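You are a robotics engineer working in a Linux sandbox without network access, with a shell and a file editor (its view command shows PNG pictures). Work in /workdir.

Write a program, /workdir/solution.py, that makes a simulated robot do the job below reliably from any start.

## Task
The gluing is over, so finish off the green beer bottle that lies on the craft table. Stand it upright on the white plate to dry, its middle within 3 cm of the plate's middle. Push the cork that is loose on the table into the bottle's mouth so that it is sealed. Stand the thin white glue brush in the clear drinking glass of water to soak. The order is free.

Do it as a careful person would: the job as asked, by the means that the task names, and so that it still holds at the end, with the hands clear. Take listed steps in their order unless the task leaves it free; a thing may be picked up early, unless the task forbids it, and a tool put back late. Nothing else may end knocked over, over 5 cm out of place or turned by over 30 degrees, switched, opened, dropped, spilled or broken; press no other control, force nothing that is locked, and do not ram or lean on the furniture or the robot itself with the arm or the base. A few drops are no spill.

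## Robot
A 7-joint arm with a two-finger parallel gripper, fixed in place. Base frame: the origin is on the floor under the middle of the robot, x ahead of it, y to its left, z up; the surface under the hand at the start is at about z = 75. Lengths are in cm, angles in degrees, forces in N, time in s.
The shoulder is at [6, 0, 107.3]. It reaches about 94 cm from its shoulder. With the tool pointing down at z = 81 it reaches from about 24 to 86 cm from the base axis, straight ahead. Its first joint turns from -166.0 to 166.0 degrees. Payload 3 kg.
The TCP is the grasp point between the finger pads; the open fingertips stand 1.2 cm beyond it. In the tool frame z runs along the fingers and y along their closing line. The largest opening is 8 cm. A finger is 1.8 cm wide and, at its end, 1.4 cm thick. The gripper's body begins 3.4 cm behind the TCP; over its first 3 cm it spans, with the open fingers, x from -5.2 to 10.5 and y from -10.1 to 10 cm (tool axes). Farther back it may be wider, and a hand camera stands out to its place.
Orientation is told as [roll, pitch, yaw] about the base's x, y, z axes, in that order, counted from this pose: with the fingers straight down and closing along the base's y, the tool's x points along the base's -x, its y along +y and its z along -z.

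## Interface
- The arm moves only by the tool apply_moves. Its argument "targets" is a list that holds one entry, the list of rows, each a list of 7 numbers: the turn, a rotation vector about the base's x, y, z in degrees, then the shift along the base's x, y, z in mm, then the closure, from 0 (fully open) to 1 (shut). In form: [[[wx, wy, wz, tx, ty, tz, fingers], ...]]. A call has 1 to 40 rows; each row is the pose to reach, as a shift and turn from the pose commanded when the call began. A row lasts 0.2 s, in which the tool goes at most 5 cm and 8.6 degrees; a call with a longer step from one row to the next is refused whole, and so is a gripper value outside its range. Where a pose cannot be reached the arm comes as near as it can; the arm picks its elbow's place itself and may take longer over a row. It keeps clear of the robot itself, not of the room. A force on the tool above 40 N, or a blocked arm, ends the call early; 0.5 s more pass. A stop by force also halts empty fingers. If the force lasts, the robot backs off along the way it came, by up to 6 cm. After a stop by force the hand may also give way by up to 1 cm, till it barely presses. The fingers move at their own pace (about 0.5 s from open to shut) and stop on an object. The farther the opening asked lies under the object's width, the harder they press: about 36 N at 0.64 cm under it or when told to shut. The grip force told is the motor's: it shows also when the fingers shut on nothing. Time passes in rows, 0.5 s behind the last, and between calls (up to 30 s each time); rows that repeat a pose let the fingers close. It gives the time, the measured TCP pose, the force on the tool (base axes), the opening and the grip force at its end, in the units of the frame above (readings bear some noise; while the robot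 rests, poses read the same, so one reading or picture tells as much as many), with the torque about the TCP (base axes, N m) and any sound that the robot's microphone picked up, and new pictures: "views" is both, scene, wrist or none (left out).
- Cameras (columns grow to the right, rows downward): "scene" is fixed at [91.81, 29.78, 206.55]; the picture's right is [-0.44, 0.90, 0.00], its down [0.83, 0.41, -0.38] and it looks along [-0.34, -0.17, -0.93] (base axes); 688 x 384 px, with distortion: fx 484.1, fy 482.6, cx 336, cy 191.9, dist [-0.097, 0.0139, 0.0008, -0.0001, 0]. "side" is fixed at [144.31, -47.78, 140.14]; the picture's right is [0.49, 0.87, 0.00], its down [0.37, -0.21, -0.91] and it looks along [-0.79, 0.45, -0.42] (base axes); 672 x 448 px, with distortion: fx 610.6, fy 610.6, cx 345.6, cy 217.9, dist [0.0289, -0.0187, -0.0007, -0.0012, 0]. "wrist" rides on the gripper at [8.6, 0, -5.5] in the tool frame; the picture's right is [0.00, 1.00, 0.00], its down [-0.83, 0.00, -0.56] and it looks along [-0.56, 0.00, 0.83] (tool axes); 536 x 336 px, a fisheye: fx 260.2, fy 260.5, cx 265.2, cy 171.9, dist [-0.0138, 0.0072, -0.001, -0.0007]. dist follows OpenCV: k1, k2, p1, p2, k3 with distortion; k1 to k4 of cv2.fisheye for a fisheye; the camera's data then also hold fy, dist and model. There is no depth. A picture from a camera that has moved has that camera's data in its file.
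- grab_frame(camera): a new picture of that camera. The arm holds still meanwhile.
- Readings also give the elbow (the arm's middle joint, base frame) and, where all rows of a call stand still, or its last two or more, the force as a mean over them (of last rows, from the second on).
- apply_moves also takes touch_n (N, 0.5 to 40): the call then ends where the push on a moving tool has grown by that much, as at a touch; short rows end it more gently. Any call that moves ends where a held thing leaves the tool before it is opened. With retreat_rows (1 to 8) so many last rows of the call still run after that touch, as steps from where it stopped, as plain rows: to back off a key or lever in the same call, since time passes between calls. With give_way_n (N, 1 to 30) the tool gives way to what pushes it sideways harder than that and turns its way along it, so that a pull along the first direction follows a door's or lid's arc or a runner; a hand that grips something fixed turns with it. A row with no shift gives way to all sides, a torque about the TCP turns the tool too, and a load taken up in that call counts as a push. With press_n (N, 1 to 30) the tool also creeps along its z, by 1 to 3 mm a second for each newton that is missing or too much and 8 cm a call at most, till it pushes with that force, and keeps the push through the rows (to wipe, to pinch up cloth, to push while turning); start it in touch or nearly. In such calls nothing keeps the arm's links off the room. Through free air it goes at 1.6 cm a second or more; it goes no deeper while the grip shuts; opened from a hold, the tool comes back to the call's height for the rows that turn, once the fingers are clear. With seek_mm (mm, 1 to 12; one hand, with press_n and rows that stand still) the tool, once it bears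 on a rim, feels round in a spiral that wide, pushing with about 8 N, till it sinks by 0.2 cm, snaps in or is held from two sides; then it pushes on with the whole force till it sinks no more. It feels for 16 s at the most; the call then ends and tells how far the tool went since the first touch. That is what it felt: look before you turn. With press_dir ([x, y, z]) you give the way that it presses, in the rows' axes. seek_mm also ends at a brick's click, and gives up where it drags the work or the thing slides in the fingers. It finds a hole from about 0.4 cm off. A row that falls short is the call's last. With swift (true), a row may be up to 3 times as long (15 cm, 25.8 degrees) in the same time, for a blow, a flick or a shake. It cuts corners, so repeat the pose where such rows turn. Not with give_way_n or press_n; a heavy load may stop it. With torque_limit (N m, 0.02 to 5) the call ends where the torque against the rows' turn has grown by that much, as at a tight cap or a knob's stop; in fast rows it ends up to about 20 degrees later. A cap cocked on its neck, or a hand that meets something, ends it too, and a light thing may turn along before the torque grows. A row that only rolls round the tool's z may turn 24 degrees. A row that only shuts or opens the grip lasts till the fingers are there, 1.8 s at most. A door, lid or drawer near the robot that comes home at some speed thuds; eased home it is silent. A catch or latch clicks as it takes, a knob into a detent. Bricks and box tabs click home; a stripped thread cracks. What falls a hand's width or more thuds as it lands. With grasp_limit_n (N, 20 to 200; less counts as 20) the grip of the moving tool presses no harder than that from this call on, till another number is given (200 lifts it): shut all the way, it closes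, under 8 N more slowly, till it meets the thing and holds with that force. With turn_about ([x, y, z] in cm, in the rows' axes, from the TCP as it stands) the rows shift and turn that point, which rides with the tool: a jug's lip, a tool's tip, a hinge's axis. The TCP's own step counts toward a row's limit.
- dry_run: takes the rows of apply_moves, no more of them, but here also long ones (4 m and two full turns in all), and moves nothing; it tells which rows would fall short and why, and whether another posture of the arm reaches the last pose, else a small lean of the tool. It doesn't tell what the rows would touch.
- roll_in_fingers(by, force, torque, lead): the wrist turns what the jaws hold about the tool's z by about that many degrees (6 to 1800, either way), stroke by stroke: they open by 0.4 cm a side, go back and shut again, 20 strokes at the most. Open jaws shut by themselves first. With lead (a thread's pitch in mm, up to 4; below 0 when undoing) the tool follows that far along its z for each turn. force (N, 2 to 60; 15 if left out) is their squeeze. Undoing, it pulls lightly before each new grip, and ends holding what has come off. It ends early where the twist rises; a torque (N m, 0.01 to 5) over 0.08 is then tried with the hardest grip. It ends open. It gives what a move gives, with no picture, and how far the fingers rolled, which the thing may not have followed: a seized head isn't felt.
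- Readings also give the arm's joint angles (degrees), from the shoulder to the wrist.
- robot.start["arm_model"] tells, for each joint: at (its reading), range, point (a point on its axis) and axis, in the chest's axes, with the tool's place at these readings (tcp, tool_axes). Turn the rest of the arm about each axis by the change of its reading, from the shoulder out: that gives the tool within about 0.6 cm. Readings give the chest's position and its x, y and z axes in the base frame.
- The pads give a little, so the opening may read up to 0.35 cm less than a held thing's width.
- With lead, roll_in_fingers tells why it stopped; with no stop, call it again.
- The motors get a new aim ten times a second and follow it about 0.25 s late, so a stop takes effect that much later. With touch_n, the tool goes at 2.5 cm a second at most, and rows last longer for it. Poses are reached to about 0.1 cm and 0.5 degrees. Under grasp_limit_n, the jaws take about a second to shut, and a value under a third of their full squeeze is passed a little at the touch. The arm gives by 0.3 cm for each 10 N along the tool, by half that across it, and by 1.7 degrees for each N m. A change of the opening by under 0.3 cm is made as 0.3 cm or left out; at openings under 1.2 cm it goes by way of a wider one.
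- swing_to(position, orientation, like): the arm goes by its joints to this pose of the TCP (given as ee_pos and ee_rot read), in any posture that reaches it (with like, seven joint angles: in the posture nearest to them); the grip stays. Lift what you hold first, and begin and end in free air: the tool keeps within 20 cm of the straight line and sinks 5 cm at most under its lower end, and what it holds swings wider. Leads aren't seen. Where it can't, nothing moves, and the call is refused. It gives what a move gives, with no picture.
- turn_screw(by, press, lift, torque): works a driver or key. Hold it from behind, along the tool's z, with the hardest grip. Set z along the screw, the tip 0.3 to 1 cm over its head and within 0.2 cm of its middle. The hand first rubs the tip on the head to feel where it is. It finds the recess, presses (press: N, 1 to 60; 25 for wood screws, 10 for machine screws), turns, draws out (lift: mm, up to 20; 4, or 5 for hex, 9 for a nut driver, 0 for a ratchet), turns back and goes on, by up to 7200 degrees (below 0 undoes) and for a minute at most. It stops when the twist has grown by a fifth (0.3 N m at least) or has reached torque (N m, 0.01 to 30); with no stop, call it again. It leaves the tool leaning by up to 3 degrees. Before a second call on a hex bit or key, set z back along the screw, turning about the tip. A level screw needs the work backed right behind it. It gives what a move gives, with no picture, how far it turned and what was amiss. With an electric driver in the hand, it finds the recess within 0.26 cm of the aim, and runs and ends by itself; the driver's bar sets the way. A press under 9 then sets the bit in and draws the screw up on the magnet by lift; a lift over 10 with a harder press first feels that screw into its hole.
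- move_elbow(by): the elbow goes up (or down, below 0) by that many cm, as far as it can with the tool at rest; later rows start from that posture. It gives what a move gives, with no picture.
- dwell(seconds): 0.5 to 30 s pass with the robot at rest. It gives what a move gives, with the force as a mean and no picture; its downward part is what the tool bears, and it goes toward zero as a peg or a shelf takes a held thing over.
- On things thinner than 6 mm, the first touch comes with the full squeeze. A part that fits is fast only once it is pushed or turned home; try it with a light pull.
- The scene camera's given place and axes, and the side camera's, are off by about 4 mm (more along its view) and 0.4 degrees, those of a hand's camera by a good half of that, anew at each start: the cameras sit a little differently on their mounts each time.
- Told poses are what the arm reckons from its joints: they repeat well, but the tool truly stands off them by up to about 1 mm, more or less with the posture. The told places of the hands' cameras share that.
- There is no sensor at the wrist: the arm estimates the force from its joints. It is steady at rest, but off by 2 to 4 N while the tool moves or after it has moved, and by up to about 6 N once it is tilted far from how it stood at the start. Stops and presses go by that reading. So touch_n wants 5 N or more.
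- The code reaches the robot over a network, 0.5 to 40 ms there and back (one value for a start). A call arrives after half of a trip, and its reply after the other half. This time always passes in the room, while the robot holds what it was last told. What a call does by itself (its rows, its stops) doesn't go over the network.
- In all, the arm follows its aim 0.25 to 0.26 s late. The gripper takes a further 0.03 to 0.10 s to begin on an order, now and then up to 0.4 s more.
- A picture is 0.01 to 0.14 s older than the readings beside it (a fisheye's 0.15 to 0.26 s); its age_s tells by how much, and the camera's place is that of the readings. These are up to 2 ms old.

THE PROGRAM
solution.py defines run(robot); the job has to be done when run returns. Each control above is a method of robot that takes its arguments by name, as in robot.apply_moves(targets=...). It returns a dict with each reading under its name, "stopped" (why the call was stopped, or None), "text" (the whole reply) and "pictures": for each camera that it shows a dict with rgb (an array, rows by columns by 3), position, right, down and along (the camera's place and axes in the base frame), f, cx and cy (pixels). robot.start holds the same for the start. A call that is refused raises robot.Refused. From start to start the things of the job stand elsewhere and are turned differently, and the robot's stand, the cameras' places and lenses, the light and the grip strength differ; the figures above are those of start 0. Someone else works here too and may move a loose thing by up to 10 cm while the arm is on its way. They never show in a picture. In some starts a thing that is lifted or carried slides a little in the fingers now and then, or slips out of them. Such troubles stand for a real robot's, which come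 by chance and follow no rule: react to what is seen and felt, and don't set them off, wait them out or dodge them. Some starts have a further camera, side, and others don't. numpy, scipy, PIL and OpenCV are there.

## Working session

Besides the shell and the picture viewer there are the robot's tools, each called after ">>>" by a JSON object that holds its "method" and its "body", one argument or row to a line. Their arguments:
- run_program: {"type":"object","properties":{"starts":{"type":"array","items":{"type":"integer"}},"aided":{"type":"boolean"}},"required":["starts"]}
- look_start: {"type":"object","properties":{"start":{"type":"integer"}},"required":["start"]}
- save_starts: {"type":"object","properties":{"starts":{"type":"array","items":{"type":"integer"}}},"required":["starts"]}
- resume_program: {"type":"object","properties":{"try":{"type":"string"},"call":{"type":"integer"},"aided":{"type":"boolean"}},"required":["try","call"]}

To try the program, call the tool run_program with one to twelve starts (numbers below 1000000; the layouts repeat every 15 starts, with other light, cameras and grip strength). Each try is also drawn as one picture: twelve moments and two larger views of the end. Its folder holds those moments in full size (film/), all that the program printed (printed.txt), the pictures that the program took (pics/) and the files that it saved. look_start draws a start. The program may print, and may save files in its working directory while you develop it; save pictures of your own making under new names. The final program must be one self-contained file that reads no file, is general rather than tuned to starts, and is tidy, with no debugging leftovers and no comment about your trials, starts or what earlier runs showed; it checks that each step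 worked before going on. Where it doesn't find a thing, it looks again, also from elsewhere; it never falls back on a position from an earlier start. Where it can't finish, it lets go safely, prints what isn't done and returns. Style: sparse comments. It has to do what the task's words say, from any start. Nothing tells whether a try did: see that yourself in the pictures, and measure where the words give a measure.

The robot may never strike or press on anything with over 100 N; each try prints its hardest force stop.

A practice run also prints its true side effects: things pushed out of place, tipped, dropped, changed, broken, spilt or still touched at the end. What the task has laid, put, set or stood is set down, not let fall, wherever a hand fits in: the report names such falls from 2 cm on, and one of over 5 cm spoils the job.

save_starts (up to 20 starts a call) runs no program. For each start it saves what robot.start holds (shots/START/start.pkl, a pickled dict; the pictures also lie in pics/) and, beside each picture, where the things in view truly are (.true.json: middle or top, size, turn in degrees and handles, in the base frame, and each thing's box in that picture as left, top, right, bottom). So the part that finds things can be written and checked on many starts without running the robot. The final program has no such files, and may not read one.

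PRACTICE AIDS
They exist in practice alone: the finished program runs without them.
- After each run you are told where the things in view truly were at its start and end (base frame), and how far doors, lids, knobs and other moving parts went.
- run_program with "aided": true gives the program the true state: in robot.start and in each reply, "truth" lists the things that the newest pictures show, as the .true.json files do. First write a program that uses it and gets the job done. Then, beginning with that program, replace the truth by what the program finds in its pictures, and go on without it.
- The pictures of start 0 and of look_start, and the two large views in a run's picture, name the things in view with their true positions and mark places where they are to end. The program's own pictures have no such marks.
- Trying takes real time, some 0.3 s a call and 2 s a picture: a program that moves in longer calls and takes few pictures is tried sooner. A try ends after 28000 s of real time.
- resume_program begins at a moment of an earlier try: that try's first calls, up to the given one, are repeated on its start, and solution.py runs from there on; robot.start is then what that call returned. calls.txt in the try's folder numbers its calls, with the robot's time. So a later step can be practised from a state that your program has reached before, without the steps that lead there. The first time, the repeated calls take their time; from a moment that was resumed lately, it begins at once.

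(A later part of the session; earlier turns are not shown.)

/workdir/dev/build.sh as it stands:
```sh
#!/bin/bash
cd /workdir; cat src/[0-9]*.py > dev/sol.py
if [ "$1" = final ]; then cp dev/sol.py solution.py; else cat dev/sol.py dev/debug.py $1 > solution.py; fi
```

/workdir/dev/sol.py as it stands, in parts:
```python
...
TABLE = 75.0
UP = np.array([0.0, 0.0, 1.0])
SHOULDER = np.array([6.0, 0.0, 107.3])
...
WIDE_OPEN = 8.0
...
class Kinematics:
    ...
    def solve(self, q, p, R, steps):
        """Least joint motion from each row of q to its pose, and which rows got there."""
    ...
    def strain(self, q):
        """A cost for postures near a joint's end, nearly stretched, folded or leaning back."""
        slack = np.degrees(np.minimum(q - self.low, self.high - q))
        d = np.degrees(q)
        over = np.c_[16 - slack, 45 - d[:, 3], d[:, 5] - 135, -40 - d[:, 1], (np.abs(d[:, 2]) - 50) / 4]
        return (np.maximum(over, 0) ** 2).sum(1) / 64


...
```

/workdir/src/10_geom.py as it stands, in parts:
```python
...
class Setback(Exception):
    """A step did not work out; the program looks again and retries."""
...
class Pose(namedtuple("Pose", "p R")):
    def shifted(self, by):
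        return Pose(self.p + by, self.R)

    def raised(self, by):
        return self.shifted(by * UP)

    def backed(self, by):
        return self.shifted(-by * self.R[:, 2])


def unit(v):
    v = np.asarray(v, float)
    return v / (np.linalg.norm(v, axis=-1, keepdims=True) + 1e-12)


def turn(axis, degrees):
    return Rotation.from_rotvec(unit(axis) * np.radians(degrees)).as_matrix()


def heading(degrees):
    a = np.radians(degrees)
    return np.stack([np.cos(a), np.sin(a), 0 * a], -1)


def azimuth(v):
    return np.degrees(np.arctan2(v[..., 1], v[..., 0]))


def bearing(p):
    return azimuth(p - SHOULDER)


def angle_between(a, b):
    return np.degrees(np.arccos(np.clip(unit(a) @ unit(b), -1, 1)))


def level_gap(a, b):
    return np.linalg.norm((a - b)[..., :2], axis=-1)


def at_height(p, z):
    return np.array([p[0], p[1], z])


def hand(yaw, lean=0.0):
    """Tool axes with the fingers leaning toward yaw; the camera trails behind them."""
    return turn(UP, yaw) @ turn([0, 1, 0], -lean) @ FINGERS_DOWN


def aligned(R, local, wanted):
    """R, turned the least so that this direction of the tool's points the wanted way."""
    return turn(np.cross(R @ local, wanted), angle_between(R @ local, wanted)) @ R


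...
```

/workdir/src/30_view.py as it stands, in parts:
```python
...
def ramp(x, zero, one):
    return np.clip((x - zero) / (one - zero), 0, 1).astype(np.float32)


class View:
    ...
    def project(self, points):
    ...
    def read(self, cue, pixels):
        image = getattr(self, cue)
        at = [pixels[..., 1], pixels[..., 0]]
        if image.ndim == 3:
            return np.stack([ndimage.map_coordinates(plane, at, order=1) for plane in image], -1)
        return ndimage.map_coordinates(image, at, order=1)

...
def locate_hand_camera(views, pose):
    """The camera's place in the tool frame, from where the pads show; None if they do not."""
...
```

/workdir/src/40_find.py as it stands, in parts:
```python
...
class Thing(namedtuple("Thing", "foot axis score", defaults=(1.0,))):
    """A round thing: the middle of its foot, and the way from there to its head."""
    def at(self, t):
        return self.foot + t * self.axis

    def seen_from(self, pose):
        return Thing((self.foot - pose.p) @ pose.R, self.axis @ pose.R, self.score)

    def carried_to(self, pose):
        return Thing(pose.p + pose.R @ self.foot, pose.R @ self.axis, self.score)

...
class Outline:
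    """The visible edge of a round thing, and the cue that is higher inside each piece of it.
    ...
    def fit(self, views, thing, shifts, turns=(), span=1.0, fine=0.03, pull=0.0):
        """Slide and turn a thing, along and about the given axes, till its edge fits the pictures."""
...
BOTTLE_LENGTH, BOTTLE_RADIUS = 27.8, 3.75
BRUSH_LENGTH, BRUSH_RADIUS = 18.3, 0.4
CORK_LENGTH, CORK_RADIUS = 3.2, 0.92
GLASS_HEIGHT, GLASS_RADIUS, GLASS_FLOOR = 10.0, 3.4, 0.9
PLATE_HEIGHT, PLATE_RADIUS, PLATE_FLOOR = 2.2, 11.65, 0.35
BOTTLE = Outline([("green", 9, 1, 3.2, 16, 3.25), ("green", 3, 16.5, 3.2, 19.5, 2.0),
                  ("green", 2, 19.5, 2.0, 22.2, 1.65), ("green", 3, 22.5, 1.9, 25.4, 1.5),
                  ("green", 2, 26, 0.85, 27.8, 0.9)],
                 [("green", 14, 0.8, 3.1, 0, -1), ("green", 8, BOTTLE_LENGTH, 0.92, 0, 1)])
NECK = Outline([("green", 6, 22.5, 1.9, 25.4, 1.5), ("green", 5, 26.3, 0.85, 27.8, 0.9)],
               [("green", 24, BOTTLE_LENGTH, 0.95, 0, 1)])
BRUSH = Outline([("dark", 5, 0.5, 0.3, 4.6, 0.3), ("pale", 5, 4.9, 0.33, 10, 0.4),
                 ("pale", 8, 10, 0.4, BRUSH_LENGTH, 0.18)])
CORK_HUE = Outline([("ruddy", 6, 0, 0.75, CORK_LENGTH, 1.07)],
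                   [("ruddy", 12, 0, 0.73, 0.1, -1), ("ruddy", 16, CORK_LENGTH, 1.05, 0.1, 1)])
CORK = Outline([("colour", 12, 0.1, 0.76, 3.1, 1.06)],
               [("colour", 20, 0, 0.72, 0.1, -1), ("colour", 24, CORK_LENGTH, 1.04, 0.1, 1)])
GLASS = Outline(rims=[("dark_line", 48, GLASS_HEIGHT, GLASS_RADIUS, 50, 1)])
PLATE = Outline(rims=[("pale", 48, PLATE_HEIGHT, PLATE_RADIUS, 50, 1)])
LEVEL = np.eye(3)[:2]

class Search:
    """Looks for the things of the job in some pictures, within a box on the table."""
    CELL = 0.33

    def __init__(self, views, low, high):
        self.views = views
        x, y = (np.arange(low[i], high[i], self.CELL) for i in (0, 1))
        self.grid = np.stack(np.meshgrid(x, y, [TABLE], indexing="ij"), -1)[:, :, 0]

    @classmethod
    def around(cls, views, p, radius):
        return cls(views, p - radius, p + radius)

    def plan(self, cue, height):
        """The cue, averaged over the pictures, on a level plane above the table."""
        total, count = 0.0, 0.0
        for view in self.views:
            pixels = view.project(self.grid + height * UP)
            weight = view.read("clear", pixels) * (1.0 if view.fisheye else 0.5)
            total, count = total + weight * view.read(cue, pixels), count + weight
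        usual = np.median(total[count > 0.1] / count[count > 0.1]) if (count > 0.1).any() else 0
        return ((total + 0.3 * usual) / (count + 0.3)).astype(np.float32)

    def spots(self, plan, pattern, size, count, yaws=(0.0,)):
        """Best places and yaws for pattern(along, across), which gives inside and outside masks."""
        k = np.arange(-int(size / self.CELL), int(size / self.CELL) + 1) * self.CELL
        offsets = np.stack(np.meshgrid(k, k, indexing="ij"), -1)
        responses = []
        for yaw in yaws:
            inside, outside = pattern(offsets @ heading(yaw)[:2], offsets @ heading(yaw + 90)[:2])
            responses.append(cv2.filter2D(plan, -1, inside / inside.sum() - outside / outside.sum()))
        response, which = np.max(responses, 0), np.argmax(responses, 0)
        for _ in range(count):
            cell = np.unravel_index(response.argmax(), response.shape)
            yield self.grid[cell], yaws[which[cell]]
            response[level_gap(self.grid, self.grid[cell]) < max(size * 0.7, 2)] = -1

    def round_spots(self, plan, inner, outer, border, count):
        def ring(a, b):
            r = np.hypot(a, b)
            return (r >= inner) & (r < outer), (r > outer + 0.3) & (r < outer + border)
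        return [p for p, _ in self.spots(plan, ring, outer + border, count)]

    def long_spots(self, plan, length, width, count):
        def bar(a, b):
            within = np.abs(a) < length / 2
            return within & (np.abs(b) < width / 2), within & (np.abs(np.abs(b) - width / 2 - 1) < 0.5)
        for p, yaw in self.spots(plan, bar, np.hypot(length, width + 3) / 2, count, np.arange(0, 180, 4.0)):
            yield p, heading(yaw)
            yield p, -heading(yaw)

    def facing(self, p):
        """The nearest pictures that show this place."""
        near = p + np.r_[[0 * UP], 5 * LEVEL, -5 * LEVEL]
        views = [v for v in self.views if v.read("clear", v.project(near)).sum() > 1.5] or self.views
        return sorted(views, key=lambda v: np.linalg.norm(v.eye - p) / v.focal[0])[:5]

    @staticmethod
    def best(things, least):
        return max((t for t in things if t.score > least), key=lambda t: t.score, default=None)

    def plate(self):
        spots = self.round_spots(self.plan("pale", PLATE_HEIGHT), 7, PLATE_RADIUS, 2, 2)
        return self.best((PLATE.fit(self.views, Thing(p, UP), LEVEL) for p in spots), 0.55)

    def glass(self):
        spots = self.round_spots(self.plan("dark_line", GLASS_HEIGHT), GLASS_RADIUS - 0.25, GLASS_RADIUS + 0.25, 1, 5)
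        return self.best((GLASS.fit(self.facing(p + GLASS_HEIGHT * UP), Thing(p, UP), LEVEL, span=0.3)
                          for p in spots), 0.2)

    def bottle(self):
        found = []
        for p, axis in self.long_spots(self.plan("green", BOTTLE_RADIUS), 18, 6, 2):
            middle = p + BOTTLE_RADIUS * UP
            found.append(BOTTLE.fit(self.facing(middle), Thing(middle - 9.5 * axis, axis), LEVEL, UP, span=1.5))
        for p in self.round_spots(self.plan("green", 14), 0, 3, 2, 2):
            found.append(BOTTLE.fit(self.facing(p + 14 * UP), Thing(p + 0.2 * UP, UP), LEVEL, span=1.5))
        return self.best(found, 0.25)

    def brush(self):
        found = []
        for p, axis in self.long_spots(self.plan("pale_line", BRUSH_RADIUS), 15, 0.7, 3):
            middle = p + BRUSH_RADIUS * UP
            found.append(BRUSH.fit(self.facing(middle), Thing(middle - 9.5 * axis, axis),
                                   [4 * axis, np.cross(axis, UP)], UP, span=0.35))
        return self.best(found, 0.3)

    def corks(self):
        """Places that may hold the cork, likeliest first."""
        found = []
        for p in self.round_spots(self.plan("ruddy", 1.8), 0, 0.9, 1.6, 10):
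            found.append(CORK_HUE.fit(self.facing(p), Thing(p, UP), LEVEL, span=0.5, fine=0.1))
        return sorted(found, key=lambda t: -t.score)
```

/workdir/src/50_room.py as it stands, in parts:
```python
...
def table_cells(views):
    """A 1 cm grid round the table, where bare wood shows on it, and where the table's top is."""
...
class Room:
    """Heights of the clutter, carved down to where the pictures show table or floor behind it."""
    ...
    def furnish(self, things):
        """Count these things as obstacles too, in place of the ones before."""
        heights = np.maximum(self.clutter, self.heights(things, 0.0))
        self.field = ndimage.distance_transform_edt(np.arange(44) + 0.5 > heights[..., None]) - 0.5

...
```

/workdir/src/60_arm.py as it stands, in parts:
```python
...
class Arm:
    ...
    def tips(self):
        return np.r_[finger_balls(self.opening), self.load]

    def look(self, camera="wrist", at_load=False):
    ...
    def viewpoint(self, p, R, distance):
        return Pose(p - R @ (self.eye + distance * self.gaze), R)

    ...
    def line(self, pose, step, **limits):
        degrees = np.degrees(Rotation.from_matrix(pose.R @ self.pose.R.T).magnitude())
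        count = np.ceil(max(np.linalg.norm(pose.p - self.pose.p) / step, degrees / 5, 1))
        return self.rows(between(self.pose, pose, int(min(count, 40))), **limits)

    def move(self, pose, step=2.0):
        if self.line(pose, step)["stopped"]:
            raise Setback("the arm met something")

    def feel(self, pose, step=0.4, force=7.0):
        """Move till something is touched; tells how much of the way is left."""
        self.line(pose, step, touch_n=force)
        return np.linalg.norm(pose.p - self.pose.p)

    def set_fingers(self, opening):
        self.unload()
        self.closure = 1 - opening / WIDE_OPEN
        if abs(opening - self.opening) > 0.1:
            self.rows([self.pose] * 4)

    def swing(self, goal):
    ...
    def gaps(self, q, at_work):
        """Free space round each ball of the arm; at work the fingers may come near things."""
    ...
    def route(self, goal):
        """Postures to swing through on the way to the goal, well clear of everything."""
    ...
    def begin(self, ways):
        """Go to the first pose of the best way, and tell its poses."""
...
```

View /workdir/view/m.png

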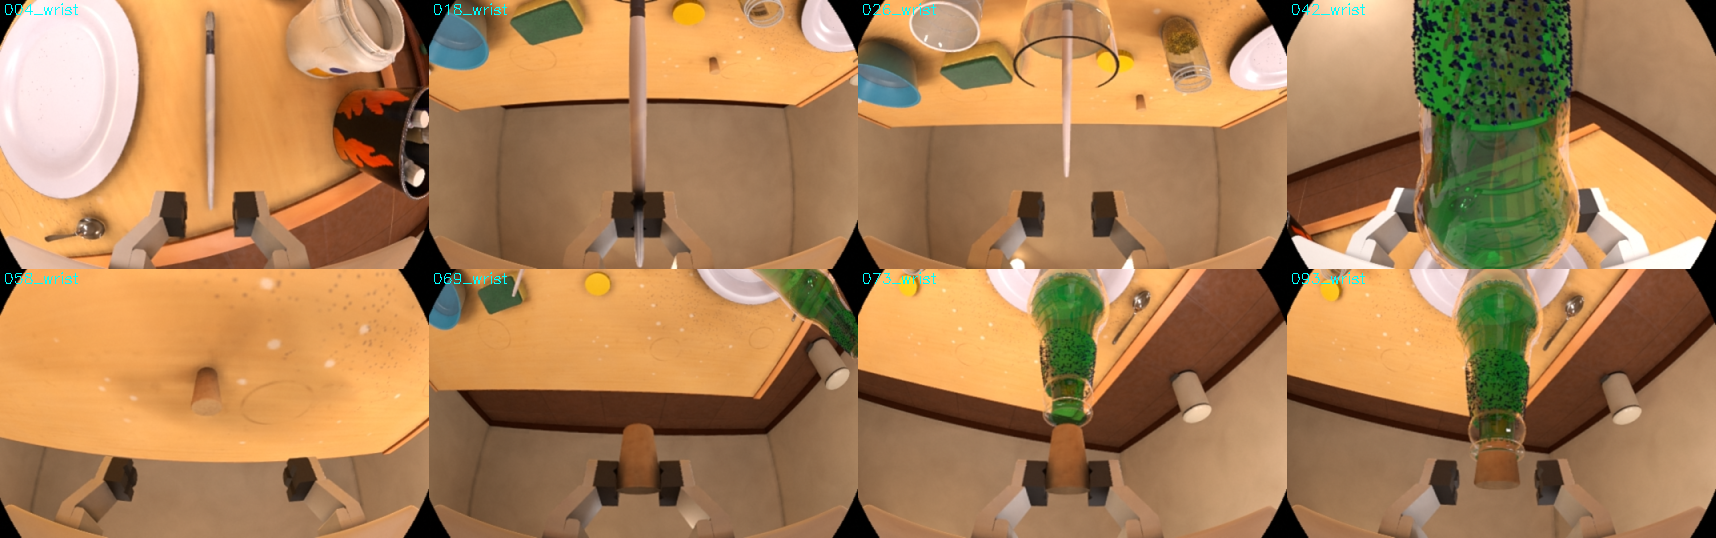

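```bash
cd /workdir && python3 - <<'EOF'
p='src/40_find.py'; s=open(p).read()
i=s.index('class Search:')
s=s[:i]+'''class Search:
    """Looks for the things of the job in some pictures, within a box on the table."""
    CELL = 0.33

    def __init__(self, views, low, high):
        self.views = views
        x, y = (np.arange(low[i], high[i], self.CELL) for i in (0, 1))
        self.grid = np.stack(np.meshgrid(x, y, [TABLE], indexing="ij"), -1)[:, :, 0]

    @classmethod
    def around(cls, views, p, radius):
        return cls(views, p - radius, p + radius)

    def plan(self, cue, height):
        """The cue, averaged over the pictures, on a level plane above the table."""
        total, count = 0.0, 0.0
        for view in self.views:
            pixels = view.project(self.grid + height * UP)
            weight = view.read("clear", pixels) * (1.0 if view.fisheye else 0.5)
            total, count = total + weight * view.read(cue, pixels), count + weight
        usual = np.median(total[count > 0.1] / count[count > 0.1]) if (count > 0.1).any() else 0
        return ((total + 0.3 * usual) / (count + 0.3)).astype(np.float32)

    @cached_property
    def open_table(self):
        """How much bare wood lies round each place."""
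        return cv2.GaussianBlur(self.plan("wood", 0), (0, 0), 2.5 / self.CELL)

    def spots(self, plan, pattern, size, count, weight, yaws=(0.0,)):
        """Best places and yaws for pattern(along, across), which gives inside and outside masks."""
        k = np.arange(-int(size / self.CELL), int(size / self.CELL) + 1) * self.CELL
        offsets = np.stack(np.meshgrid(k, k, indexing="ij"), -1)
        responses = []
        for yaw in yaws:
            inside, outside = pattern(offsets @ heading(yaw)[:2], offsets @ heading(yaw + 90)[:2])
            responses.append(cv2.filter2D(plan, -1, inside / inside.sum() - outside / outside.sum()))
        response, which = np.max(responses, 0) * weight, np.argmax(responses, 0)
        for _ in range(count):
            cell = np.unravel_index(response.argmax(), response.shape)
            yield self.grid[cell], yaws[which[cell]]
            response[level_gap(self.grid, self.grid[cell]) < max(size * 0.7, 2)] = -1

    def round_spots(self, plan, inner, outer, border, count, weight=1.0):
        def ring(a, b):
            r = np.hypot(a, b)
            return (r >= inner) & (r < outer), (r > outer + 0.3) & (r < outer + border)
        return [p for p, _ in self.spots(plan, ring, outer + border, count, weight)]

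    def long_spots(self, plan, length, width, count, weight=1.0):
        def bar(a, b):
            within = np.abs(a) < length / 2
            return within & (np.abs(b) < width / 2), within & (np.abs(np.abs(b) - width / 2 - 1) < 0.5)
        for p, yaw in self.spots(plan, bar, np.hypot(length, width + 3) / 2, count, weight, np.arange(0, 180, 4.0)):
            yield p, heading(yaw)
            yield p, -heading(yaw)

    def facing(self, p):
        """The nearest pictures that show this place."""
        near = p + np.r_[[0 * UP], 5 * LEVEL, -5 * LEVEL]
        views = [v for v in self.views if v.read("clear", v.project(near)).sum() > 1.5] or self.views
        return sorted(views, key=lambda v: np.linalg.norm(v.eye - p) / v.focal[0])[:5]

    def plate(self):
        for p in self.round_spots(self.plan("pale", PLATE_HEIGHT), 7, PLATE_RADIUS, 2, 2):
            yield PLATE.fit(self.views, Thing(p, UP), LEVEL)

    def glass(self):
        for p in self.round_spots(self.plan("dark_line", GLASS_HEIGHT), GLASS_RADIUS - 0.25, GLASS_RADIUS + 0.25,
                                  1, 4, ramp(self.open_table, 0.3, 0.6)):
            yield GLASS.fit(self.facing(p + GLASS_HEIGHT * UP), Thing(p, UP), LEVEL, span=0.3)

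    def bottle(self):
        for p, axis in self.long_spots(self.plan("green", BOTTLE_RADIUS), 18, 6, 2):
            middle = p + BOTTLE_RADIUS * UP
            yield BOTTLE.fit(self.facing(middle), Thing(middle - 9.5 * axis, axis), LEVEL, UP, span=1.5)
        for p in self.round_spots(self.plan("green", 14), 0, 3, 2, 2):
            yield BOTTLE.fit(self.facing(p + 14 * UP), Thing(p + PLATE_FLOOR * UP, UP), LEVEL, span=1.5)

    def brush(self):
        for p, axis in self.long_spots(self.plan("pale_line", BRUSH_RADIUS), 15, 0.7, 3):
            middle = p + BRUSH_RADIUS * UP
            yield BRUSH.fit(self.facing(middle), Thing(middle - 9.5 * axis, axis),
                            [4 * axis, np.cross(axis, UP)], UP, span=0.35)

    def cork_spots(self, count):
        return self.round_spots(self.plan("ruddy", 1.2), 0, 0.9, 1.6, count, ramp(self.open_table, 0.4, 0.85))

    def cork_from_afar(self):
        for p in self.cork_spots(6):
            yield CORK_HUE.fit(self.facing(p), Thing(p, UP), LEVEL, span=0.5, fine=0.1)

    def cork(self):
        for p in self.cork_spots(2):
            guesses = [Thing(p, UP), Thing(p + CORK_LENGTH * UP, -UP)]
            guesses += [Thing(p + CORK_RADIUS * UP - CORK_LENGTH / 2 * axis, axis)
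                        for axis in unit(heading(np.arange(0, 360, 60.0)) + 0.1 * UP)]
            for guess in guesses:
                rough = CORK_HUE.fit(self.views, guess, LEVEL, UP, span=0.5, fine=0.12)
                yield CORK.fit(self.views, rough, LEVEL, UP, span=0.25, fine=0.02)

    def find(self, name):
        """The placings that fit well enough, best first."""
        least = {"plate": 0.7, "glass": 0.15, "bottle": 0.3, "brush": 0.3, "cork": 0.3, "cork_from_afar": 0.05}[name]
        return sorted((t for t in getattr(self, name)() if t.score > least), key=lambda t: -t.score)


'''
open(p,'w').write(s)
EOF
cat > src/70_job.py <<'EOF'
# ---------------------------------------------------------------- the job

def brush_grasps(brush):
    for along, lean, roll in product((13.5, 12.5, 11.5, 15), (-25, -15, -5), (0, -12, 12)):
        R = turn(brush.axis, roll) @ hand(azimuth(brush.axis), lean)
        grasp = Pose(brush.at(along) - 0.9 * unit(np.cross(brush.axis, -R[:, 1])), R)
        yield Way(0.15 * abs(along - 13.5) + 0.03 * (lean + 25) + 0.08 * abs(roll), [grasp.raised(9), grasp])


def bottle_grasps(bottle):
    if bottle.upright:
        for yaw in range(0, 360, 20):
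            grasp = Pose(bottle.at(14.8), hand(yaw, -85)).backed(0.6)
            yield Way(0, [grasp.backed(10), grasp])
    else:
        for lean in (5, 0):
            grasp = Pose(bottle.at(14.8), hand(azimuth(-bottle.axis), lean)).raised(0.6)
            yield Way(0.1 * (5 - lean), [grasp.raised(12), grasp])


def cork_grasps(cork):
    if abs(cork.axis[2]) > 0.7:
        top = at_height(cork.foot, cork.at(CORK_LENGTH / 2)[2] + CORK_LENGTH / 2)
        for yaw, lean in product(range(0, 360, 30), (15, 5, 25)):
            grasp = Pose(top - 0.2 * UP, hand(bearing(top) + yaw, lean))
            yield Way(0.02 * abs(lean - 15), [grasp.backed(2).raised(4.5), grasp])
    else:
        for lean in (-26, -15):
            grasp = Pose(cork.at(2.9) + 0.6 * UP, hand(azimuth(cork.axis), lean))
            yield Way(0.05 * (lean + 26), [grasp.raised(8), grasp])


# Ways to take it, the opening before and with it, and where its middle is along its axis.
Grip = namedtuple("Grip", "ways opening width middle")
GRIPS = {"brush": Grip(brush_grasps, 2.4, (0.2, 1.0), BRUSH_LENGTH / 2),
         "bottle": Grip(bottle_grasps, WIDE_OPEN, (6.8, 7.8), BOTTLE_LENGTH / 2),
         "cork": Grip(cork_grasps, 4.0, (1.5, 2.4), CORK_LENGTH / 2)}


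def carrying(held, R, foot, axis):
    """The pose near the tool axes R that puts the held thing there."""
    R = aligned(R, held.axis, axis)
    return Pose(foot - R @ held.foot, R)


class Job:
    def __init__(self, robot):
        self.arm = Arm(robot)
        self.things, self.search = {}, None

    def avoid_all_but(self, *names):
        self.arm.room.furnish({name: thing for name, thing in self.things.items() if name not in names})

    def survey(self):
        """Look over the whole table from above everything on it."""
        arm = self.arm
        views = [arm.look("scene")]
        grid, bare, top = table_cells(views)
        near = grid[bare & top & (level_gap(grid, SHOULDER) < 88)]
        bearings = np.linspace(*np.percentile(bearing(near), [4, 96]), 4)
        if abs(bearings[0] - bearing(arm.pose.p)) > abs(bearings[-1] - bearing(arm.pose.p)):
            bearings = bearings[::-1]
        shots = []
        for i, (yaw, radius) in enumerate([(b, 38) for b in bearings] + [(b, 66) for b in bearings[::-1]]):
            q, _ = arm.model.solve(np.radians([[yaw, 0, 0, 110, 0, 70, 0]]),
                                   at_height(SHOULDER, 111) + radius * heading(yaw), hand(yaw, -8), 60)
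            arm.swing(q[0])
            shots.append((arm.look(), arm.pose))
            if i in (0, 3):
                views.append(arm.look("scene"))
        eye = locate_hand_camera([view for view, _ in shots], arm.pose)
        if eye is not None:
            arm.eye = eye
        for view, pose in shots:
            view.eye = pose.p + pose.R @ arm.eye
            views.append(view)
        grid, _, top = table_cells(views)
        self.search = Search(views, grid[top].min(0), grid[top].max(0))
        self.things = {name: thing for name in ("plate", "glass", "bottle", "brush")
                       for thing in self.search.find(name)[:1]}
        arm.room = Room(views, self.things)

    def known(self, name):
        if name not in self.things:
            raise Setback(f"the {name} is not in sight")
        return self.things[name]

    def inspect(self, p, distance, lean):
        """Two close pictures of a place, from different sides."""
        self.avoid_all_but()
        views = []
        for side in (-35, 35):
            self.arm.begin([Way(0.02 * abs(yaw) + 0.03 * abs(more) + 3 * (far - 1),
                                [self.arm.viewpoint(p, hand(bearing(p) + side + yaw, lean + more), far * distance)])
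                            for yaw, more, far in product((0, -20, 20), (0, -15, 15), (1, 1.25, 1.6))])
            views.append(self.arm.look())
        return views

    def confirm(self, name, guesses, height, distance, lean):
        """Look closely at each guess till the thing is found."""
        for guess in guesses[:4]:
            views = self.inspect(at_height(guess.foot, TABLE + height), distance, lean)
            for thing in Search.around(views, guess.foot, 14).find(name):
                self.things[name] = thing
                return views
        raise Setback(f"the {name} is not in sight")

    def pick(self, name):
        """Take hold of a thing after a last look at it; tells how it lies in the tool's frame."""
        arm, grip = self.arm, GRIPS[name]
        arm.set_fingers(grip.opening)
        for _ in range(4):
            before = self.known(name)
            self.avoid_all_but(name)
            poses, goal = arm.plan(list(grip.ways(before)))
            self.avoid_all_but()
            for q in arm.route(goal):
                arm.swing(q)
            del self.things[name]
            for thing in Search.around([arm.look()], before.at(grip.middle), 12 + grip.middle).find(name)[:1]:
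                self.things[name] = thing
            thing = self.known(name)
            if level_gap(thing.at(grip.middle), before.at(grip.middle)) < 1.2 and angle_between(thing.axis, before.axis) < 8:
                break
        else:
            raise Setback(f"the {name} does not keep still")
        grasp = carrying(before.seen_from(poses[1]), poses[1].R, thing.foot, thing.axis)
        way_in = unit(poses[1].p - poses[0].p)
        arm.move(grasp.shifted(-(5 if name == "bottle" else 2) * way_in))
        if name == "brush":
            left = arm.feel(grasp.raised(-0.3), 0.2, 6)
            arm.move(arm.pose.raised(0.15))
        else:
            left = arm.feel(grasp, 0.4, 8)
        if left > 0.9:
            raise Setback(f"something is in the way at the {name}")
        arm.set_fingers(0)
        if not grip.width[0] < arm.opening < grip.width[1]:
            arm.set_fingers(grip.opening)
            raise Setback(f"the fingers missed the {name}")
        held = self.things.pop(name).seen_from(arm.pose)
        held = Thing(held.foot * [1, 0, 1], unit(held.axis * [1, 0, 1]))
        arm.load = np.array([[*held.at(t), radius] for t, radius, _ in DISCS[name]])
        arm.load_width = arm.opening
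        arm.move(arm.pose.raised(7))
        self.avoid_all_but()
        return held

    def soak_brush(self):
        arm = self.arm
        self.confirm("glass", self.search.find("glass"), GLASS_HEIGHT - 2, 26, -10)
        held = self.pick("brush")
        glass = self.known("glass")
        ways = []
        for yaw, tilt in product(range(0, 360, 20), (20, 10)):
            axis = turn(heading(yaw + 90), tilt) @ UP
            down = carrying(held, hand(yaw, 45), glass.at(GLASS_FLOOR + 0.3) - 0.09 * tilt * heading(yaw), axis)
            over = down.shifted(11.5 * axis)
            ways.append(Way(0.03 * (20 - tilt), [over.shifted(-9 * heading(yaw)), over, down, down.backed(6)]))
        self.avoid_all_but("glass")
        poses, goal = arm.plan(ways)
        self.avoid_all_but()
        for q in arm.route(goal):
            arm.swing(q)
        view = arm.look()
        Search.around([view], glass.foot, 14).find("glass")
        arm.move(poses[1])
        arm.look(at_load=True)
        arm.feel(poses[2], 0.5, 8)
        arm.set_fingers(2.4)
        arm.move(arm.pose.backed(6))
        self.things["brush"] = held.carried_to(poses[2])
        self.inspect(glass.at(GLASS_HEIGHT), 26, 15)

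    def stand_bottle(self):
        arm = self.arm
        held = self.pick("bottle")
        arm.look(at_load=True)
        plate = self.known("plate")
        ways = []
        for yaw in range(0, 360, 10):
            down = carrying(held, hand(yaw, -85), plate.at(PLATE_FLOOR), UP)
            ways.append(Way(0, [down.raised(7), down, down.backed(8)]))
        poses = arm.begin(ways)
        arm.look(at_load=True)
        for camera in arm.fixed_cameras:
            arm.look(camera, at_load=True)
        arm.move(poses[1].raised(2.5), 1.0)
        arm.feel(poses[1].raised(-1.5), 0.2, 8)
        arm.set_fingers(WIDE_OPEN)
        arm.move(arm.pose.backed(8), 1.0)
        self.things["bottle"] = Thing(plate.at(PLATE_FLOOR), UP)
        views = self.inspect(plate.at(14), 40, -5)
        search = Search.around(views, plate.foot, 25)
        self.things["plate"] = search.find("plate")[0]
        self.things["bottle"] = search.find("bottle")[0]

    def cork_bottle(self):
        arm = self.arm
        self.confirm("cork", self.search.find("cork_from_afar"), 1.5, 18, 15)
        held = self.pick("cork")
        bottle = self.known("bottle")
        views = self.inspect(bottle.at(BOTTLE_LENGTH), 16, 15)
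        bottle = NECK.fit(views, bottle, np.eye(3), span=0.6, fine=0.02)
        mouth = bottle.at(BOTTLE_LENGTH)
        ways = []
        for yaw in range(0, 360, 20):
            over = carrying(held, hand(bearing(mouth) + yaw, 15), mouth, UP)
            ways.append(Way(0, [over.raised(3.5), over.raised(0.5)]))
        poses = arm.begin(ways)
        arm.look(at_load=True)
        arm.move(poses[1].raised(0.7), 1.0)
        arm.look(at_load=True)
        arm.feel(poses[1].raised(-1.9), 0.15, 7)
        arm.set_fingers(4)
        arm.move(arm.pose.raised(4))
        arm.set_fingers(0)
        top = mouth + 1.4 * UP
        ways = []
        for yaw, lean in product(range(0, 360, 30), (0, 12, 24)):
            R = hand(bearing(mouth) + yaw, lean)
            press = Pose(top - R @ [0.6 * np.sign(lean), 0, 1.2], R)
            ways.append(Way(0.03 * lean, [press.raised(2.5), press]))
        poses = arm.begin(ways)
        arm.line(poses[1].raised(-1.2), 0.15, touch_n=24)
        arm.move(arm.pose.raised(6))
        self.inspect(mouth, 20, 15)


def run(robot):
    job = Job(robot)
    job.survey()
    job.soak_brush()
    job.stand_bottle()
    job.cork_bottle()
EOF
cat > dev/debug.py <<'EOF'


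# ======== debugging wrapper
import pickle, time, traceback, inspect as _insp
_LOG = []; _SHOTS = []; _T = {}
_N = {"plate": "plate", "glass": "rinsing glass", "bottle": "beer bottle", "brush": "glue brush", "cork": "bottle cork", "cork_from_afar": "bottle cork"}
_MID = {"plate": 0, "glass": 5, "bottle": 13.9, "brush": 9.15, "cork": 1.6, "cork_from_afar": 1.6}
np.set_printoptions(precision=2, suppress=True, linewidth=200)
def _log(*a): _LOG.append(' '.join(str(x) for x in a))
def _where(): return '/'.join(f.function for f in _insp.stack(0)[::-1] if 'self' in f.frame.f_locals and isinstance(f.frame.f_locals['self'], Job))
def _truth(d):
    for t in d.get('truth') or []:
        if 'centre' not in t and 'top' in t: t = dict(t, centre=t['top'])
        if 'centre' not in t: continue
        old = _T.get(t['name'])
        if old and (np.linalg.norm((np.array(old['centre']) - t['centre'])[:2 if t['name'] == 'plate' else 3]) > 0.45):
            _log('   TRUTH', t['name'], old['centre'], '->', t['centre'], 'yaw', t.get('yaw'), 'tilt', t.get('tilt'))
        _T[t['name']] = t
class _Spy:
    def __init__(s, r): s.r = r; s.start = r.start; s.Refused = r.Refused; s.n = 0; _truth(r.start)
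    def __getattr__(s, name):
        def f(**k):
            s.n += 1
            try: d = getattr(s.r, name)(**k)
            except s.r.Refused as e: _log(s.n, name, 'REFUSED', e); raise
            if name != 'grab_frame':
                s.time = d['time']
                x = ''
                if name == 'swing_to': x = 'q %s dq %.0f' % (np.round(d['joint angles']).astype(int), np.abs(np.array(k['like']) - d['joint angles']).max())
                _log(s.n, name[:5], 't', d['time'], d['ee_pos'], np.round(d['ee_rot']).astype(int), 'F', d['ft_force'], 'op', d['opening'], x, (d['stopped'] or '')[:110], *[l for l in d['text'].split('\n') if 'heard' in l])
            else: _log(s.n, 'look', k['camera'], _where())
            _truth(d); return d
        return f
_look = Arm.look
def _look2(self, *a, **k):
    v = _look(self, *a, **k)
    _SHOTS.append(dict(view=v, n=self.robot.n, where=_where(), p=self.pose.p, R=self.pose.R, q=self.q, opening=self.opening, truth=dict(_T)))
    return v
Arm.look = _look2
_find = Search.find
def _find2(self, name, *a, **k):
    t0 = time.process_time(); r = _find(self, name, *a, **k)
    e = (r[0].at(_MID[name]) - _T[_N[name]]['centre']) if r and _N[name] in _T else None
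    _log('   find', name, 'scores', [round(t.score, 2) for t in r[:3]], 'at', r and r[0].at(_MID[name]), r and r[0].axis, 'err', e, 'cpu %.1f' % (time.process_time() - t0))
    return r
Search.find = _find2
_fit = Outline.fit
def _fit2(self, views, thing, *a, **k):
    r = _fit(self, views, thing, *a, **k)
    if isinstance(_insp.stack(0)[1].frame.f_locals.get('self'), Job):
        name = [n for n, o in globals().items() if o is self][0]; key = {'NECK': 'bottle', 'CORK_HUE': 'cork'}.get(name, name.lower())
        e = (r.at(_MID[key]) - _T[_N[key]]['centre']) if key in _N and _N[key] in _T else None
        _log('   fit', name, 'score %.2f' % r.score, 'moved', r.foot - thing.foot, 'turned %.1f' % angle_between(r.axis, thing.axis), 'axis', r.axis, 'err', e)
    return r
Outline.fit = _fit2
_plan = Arm.plan
def _plan2(self, ways, *a, **k):
    t0 = time.process_time(); ways = list(ways); poses, q = _plan(self, ways, *a, **k); g = []; qq = q[None]
    for i, P in enumerate(poses):
        qq, ok = self.model.solve(qq, P.p, P.R, 30); x = self.gaps(qq, i > 0)[0]; g.append('%.1f#%d/%.1f' % (x.min(), x.argmin() - len(self.tips()), self.model.strain(qq)[0]))
    _log('   plan', _where(), 'way', [(i, round(w.cost, 2)) for i, w in enumerate(ways) if w.poses is poses], 'gap/strain', *g, 'cpu %.1f' % (time.process_time() - t0))
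    return poses, q
Arm.plan = _plan2
_run = run
def run(robot):
    spy = _Spy(robot); t0 = time.process_time()
    import builtins
    globals()['print'] = lambda *a: (builtins.print(spy.n, *a), _log('PRINT', *a))
    try: _run(spy)
    except Exception: print(traceback.format_exc()[-700:])
    print('time', spy.time, 'cpu %.0f' % (time.process_time() - t0))
    open('log.txt', 'w').write('\n'.join(_LOG) + '\n')
    for s in _SHOTS:
        v = s['view']; s['view'] = {k: getattr(v, k) for k in ('eye', 'axes', 'focal', 'centre', 'dist', 'fisheye')}
        s['view']['rgb'] = cv2.imencode('.png', v.rgb)[1]; s['view']['clear'] = cv2.imencode('.png', v.clear.astype(np.uint8))[1]
    pickle.dump(_SHOTS, open('shots.pkl', 'wb'))
EOF
bash dev/build.sh && python3 -c "import solution"; df -h /workdir | tail -1; nproc
```

```text
/dev/vda        252G  1.6G   80G   2% /
2
```

>>> {"method": "run_program", "body": {
  "starts": [0],
  "aided": true
}}

```text
start 0: the program ran to its end; ended at 107 s after 75 calls; force stops 0; side effects: none; picture: runs/006_start0/film.png
truly, at the start (base frame, cm): beer bottle middle [41.4, 14.0, 78.7], turned -148.0 degrees; plate top [64.6, 24.3, 75.3], turned 90.0 degrees; glue brush middle [49.3, 33.1, 75.4], turned -110.0 degrees; rinsing glass middle [62.7, -9.6, 80.0], turned 19.0 degrees; small spray bottle trigger middle [39.0, -28.0, 93.0], turned to -0.0 degrees (shut 0.0, open 20.0); red sand jar lid middle [35.8, -19.0, 82.6], turned 87.0 degrees; blue sand jar lid middle [35.0, -9.5, 82.6], turned 78.0 degrees; small spray bottle middle [36.0, -28.5, 86.2], turned -170.0 degrees; funnel middle [47.7, -17.6, 79.1], turned -70.0 degrees; red sand jar middle [35.8, -19.0, 78.9], turned 87.0 degrees; blue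 sand jar middle [35.0, -9.5, 78.9], turned 78.0 degrees; mixing cup middle [61.5, -19.5, 78.0], turned 90.0 degrees; banding wheel plate middle [43.5, -40.5, 80.5], turned to -0.0 degrees (shut 0.0, open 360.0); yellow sand jar middle [67.5, 3.5, 78.9], turned 82.0 degrees
truly, at the end (base frame, cm): beer bottle middle [64.6, 24.4, 89.3], turned 161.0 degrees; plate top [64.6, 24.3, 75.3], turned 90.0 degrees; glue brush middle [61.7, -7.9, 83.6], turned -59.0 degrees; rinsing glass middle [62.7, -9.6, 80.0], turned 19.0 degrees; yellow sand jar middle [67.5, 3.5, 78.9], turned 82.0 degrees; plate middle [64.6, 24.3, 76.1], turned 90.0 degrees
truly, parts that move: small spray bottle trigger turns from 0 (shut) to 20 (open) degrees: -0 at the start, -0 to -0 on the way, -0 at the end; banding wheel plate turns from 0 (shut) to 360 (open) degrees: -0 at the start, -0 to -0 on the way, -0 at the end; spares drawer slides from 0 (shut) to 95 (open) mm: 0 at the start, 0 to 0 on the way, 0 at the end; dial turns from 0 (shut) to 355 (open) degrees: 0 at the start, 0 to 0 on the way, 0 at the end; tubes drawer slides from 0 (shut) to 95 (open) mm: 0 at the start, 0 to 0 on the way, 0 at the end; sticks drawer slides from 0 (shut) to 95 (open) mm: 0 at the start, 0 to 0 on the way, 0 at the end; corks drawer slides from 0 (shut) to 95 (open) mm: 0 at the start, 0 to 0 on the way, 0 at the end; paper drawer slides from 0 (shut) to 320 (open) mm: 0 at the start, 0 to 0 on the way, 0 at the end
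75 ^^^^^^^^^^^^^^^^^^^^^^^^^^^^^^^^^^^^^^^^
                    for yaw, more, far in product((0, -20, 20), (0, -15, 15), (1, 1.25, 1.6))])
                    ^^^^^^^^^^^^^^^^^^^^^^^^^^^^^^^^^^^^^^^^^^^^^^^^^^^^^^^^^^^^^^^^^^^^^^^^^^^
  File "solution.py", line 734, in begin
    poses, goal = self.plan(ways)
                  ~~~~~~~~~^^^^^^
  File "solution.py", line 1032, in _plan2
    t0 = time.process_time(); ways = list(ways); poses, q = _plan(self, ways, *a, **k); g = []; qq = q[None]
                                                            ~~~~~^^^^^^^^^^^^^^^^^^^^^
  File "solution.py", line 698, in plan
    raise Setback("it is out of reach")
<run_path>.Setback: it is out of reach

75 time 107.3 cpu 10
```

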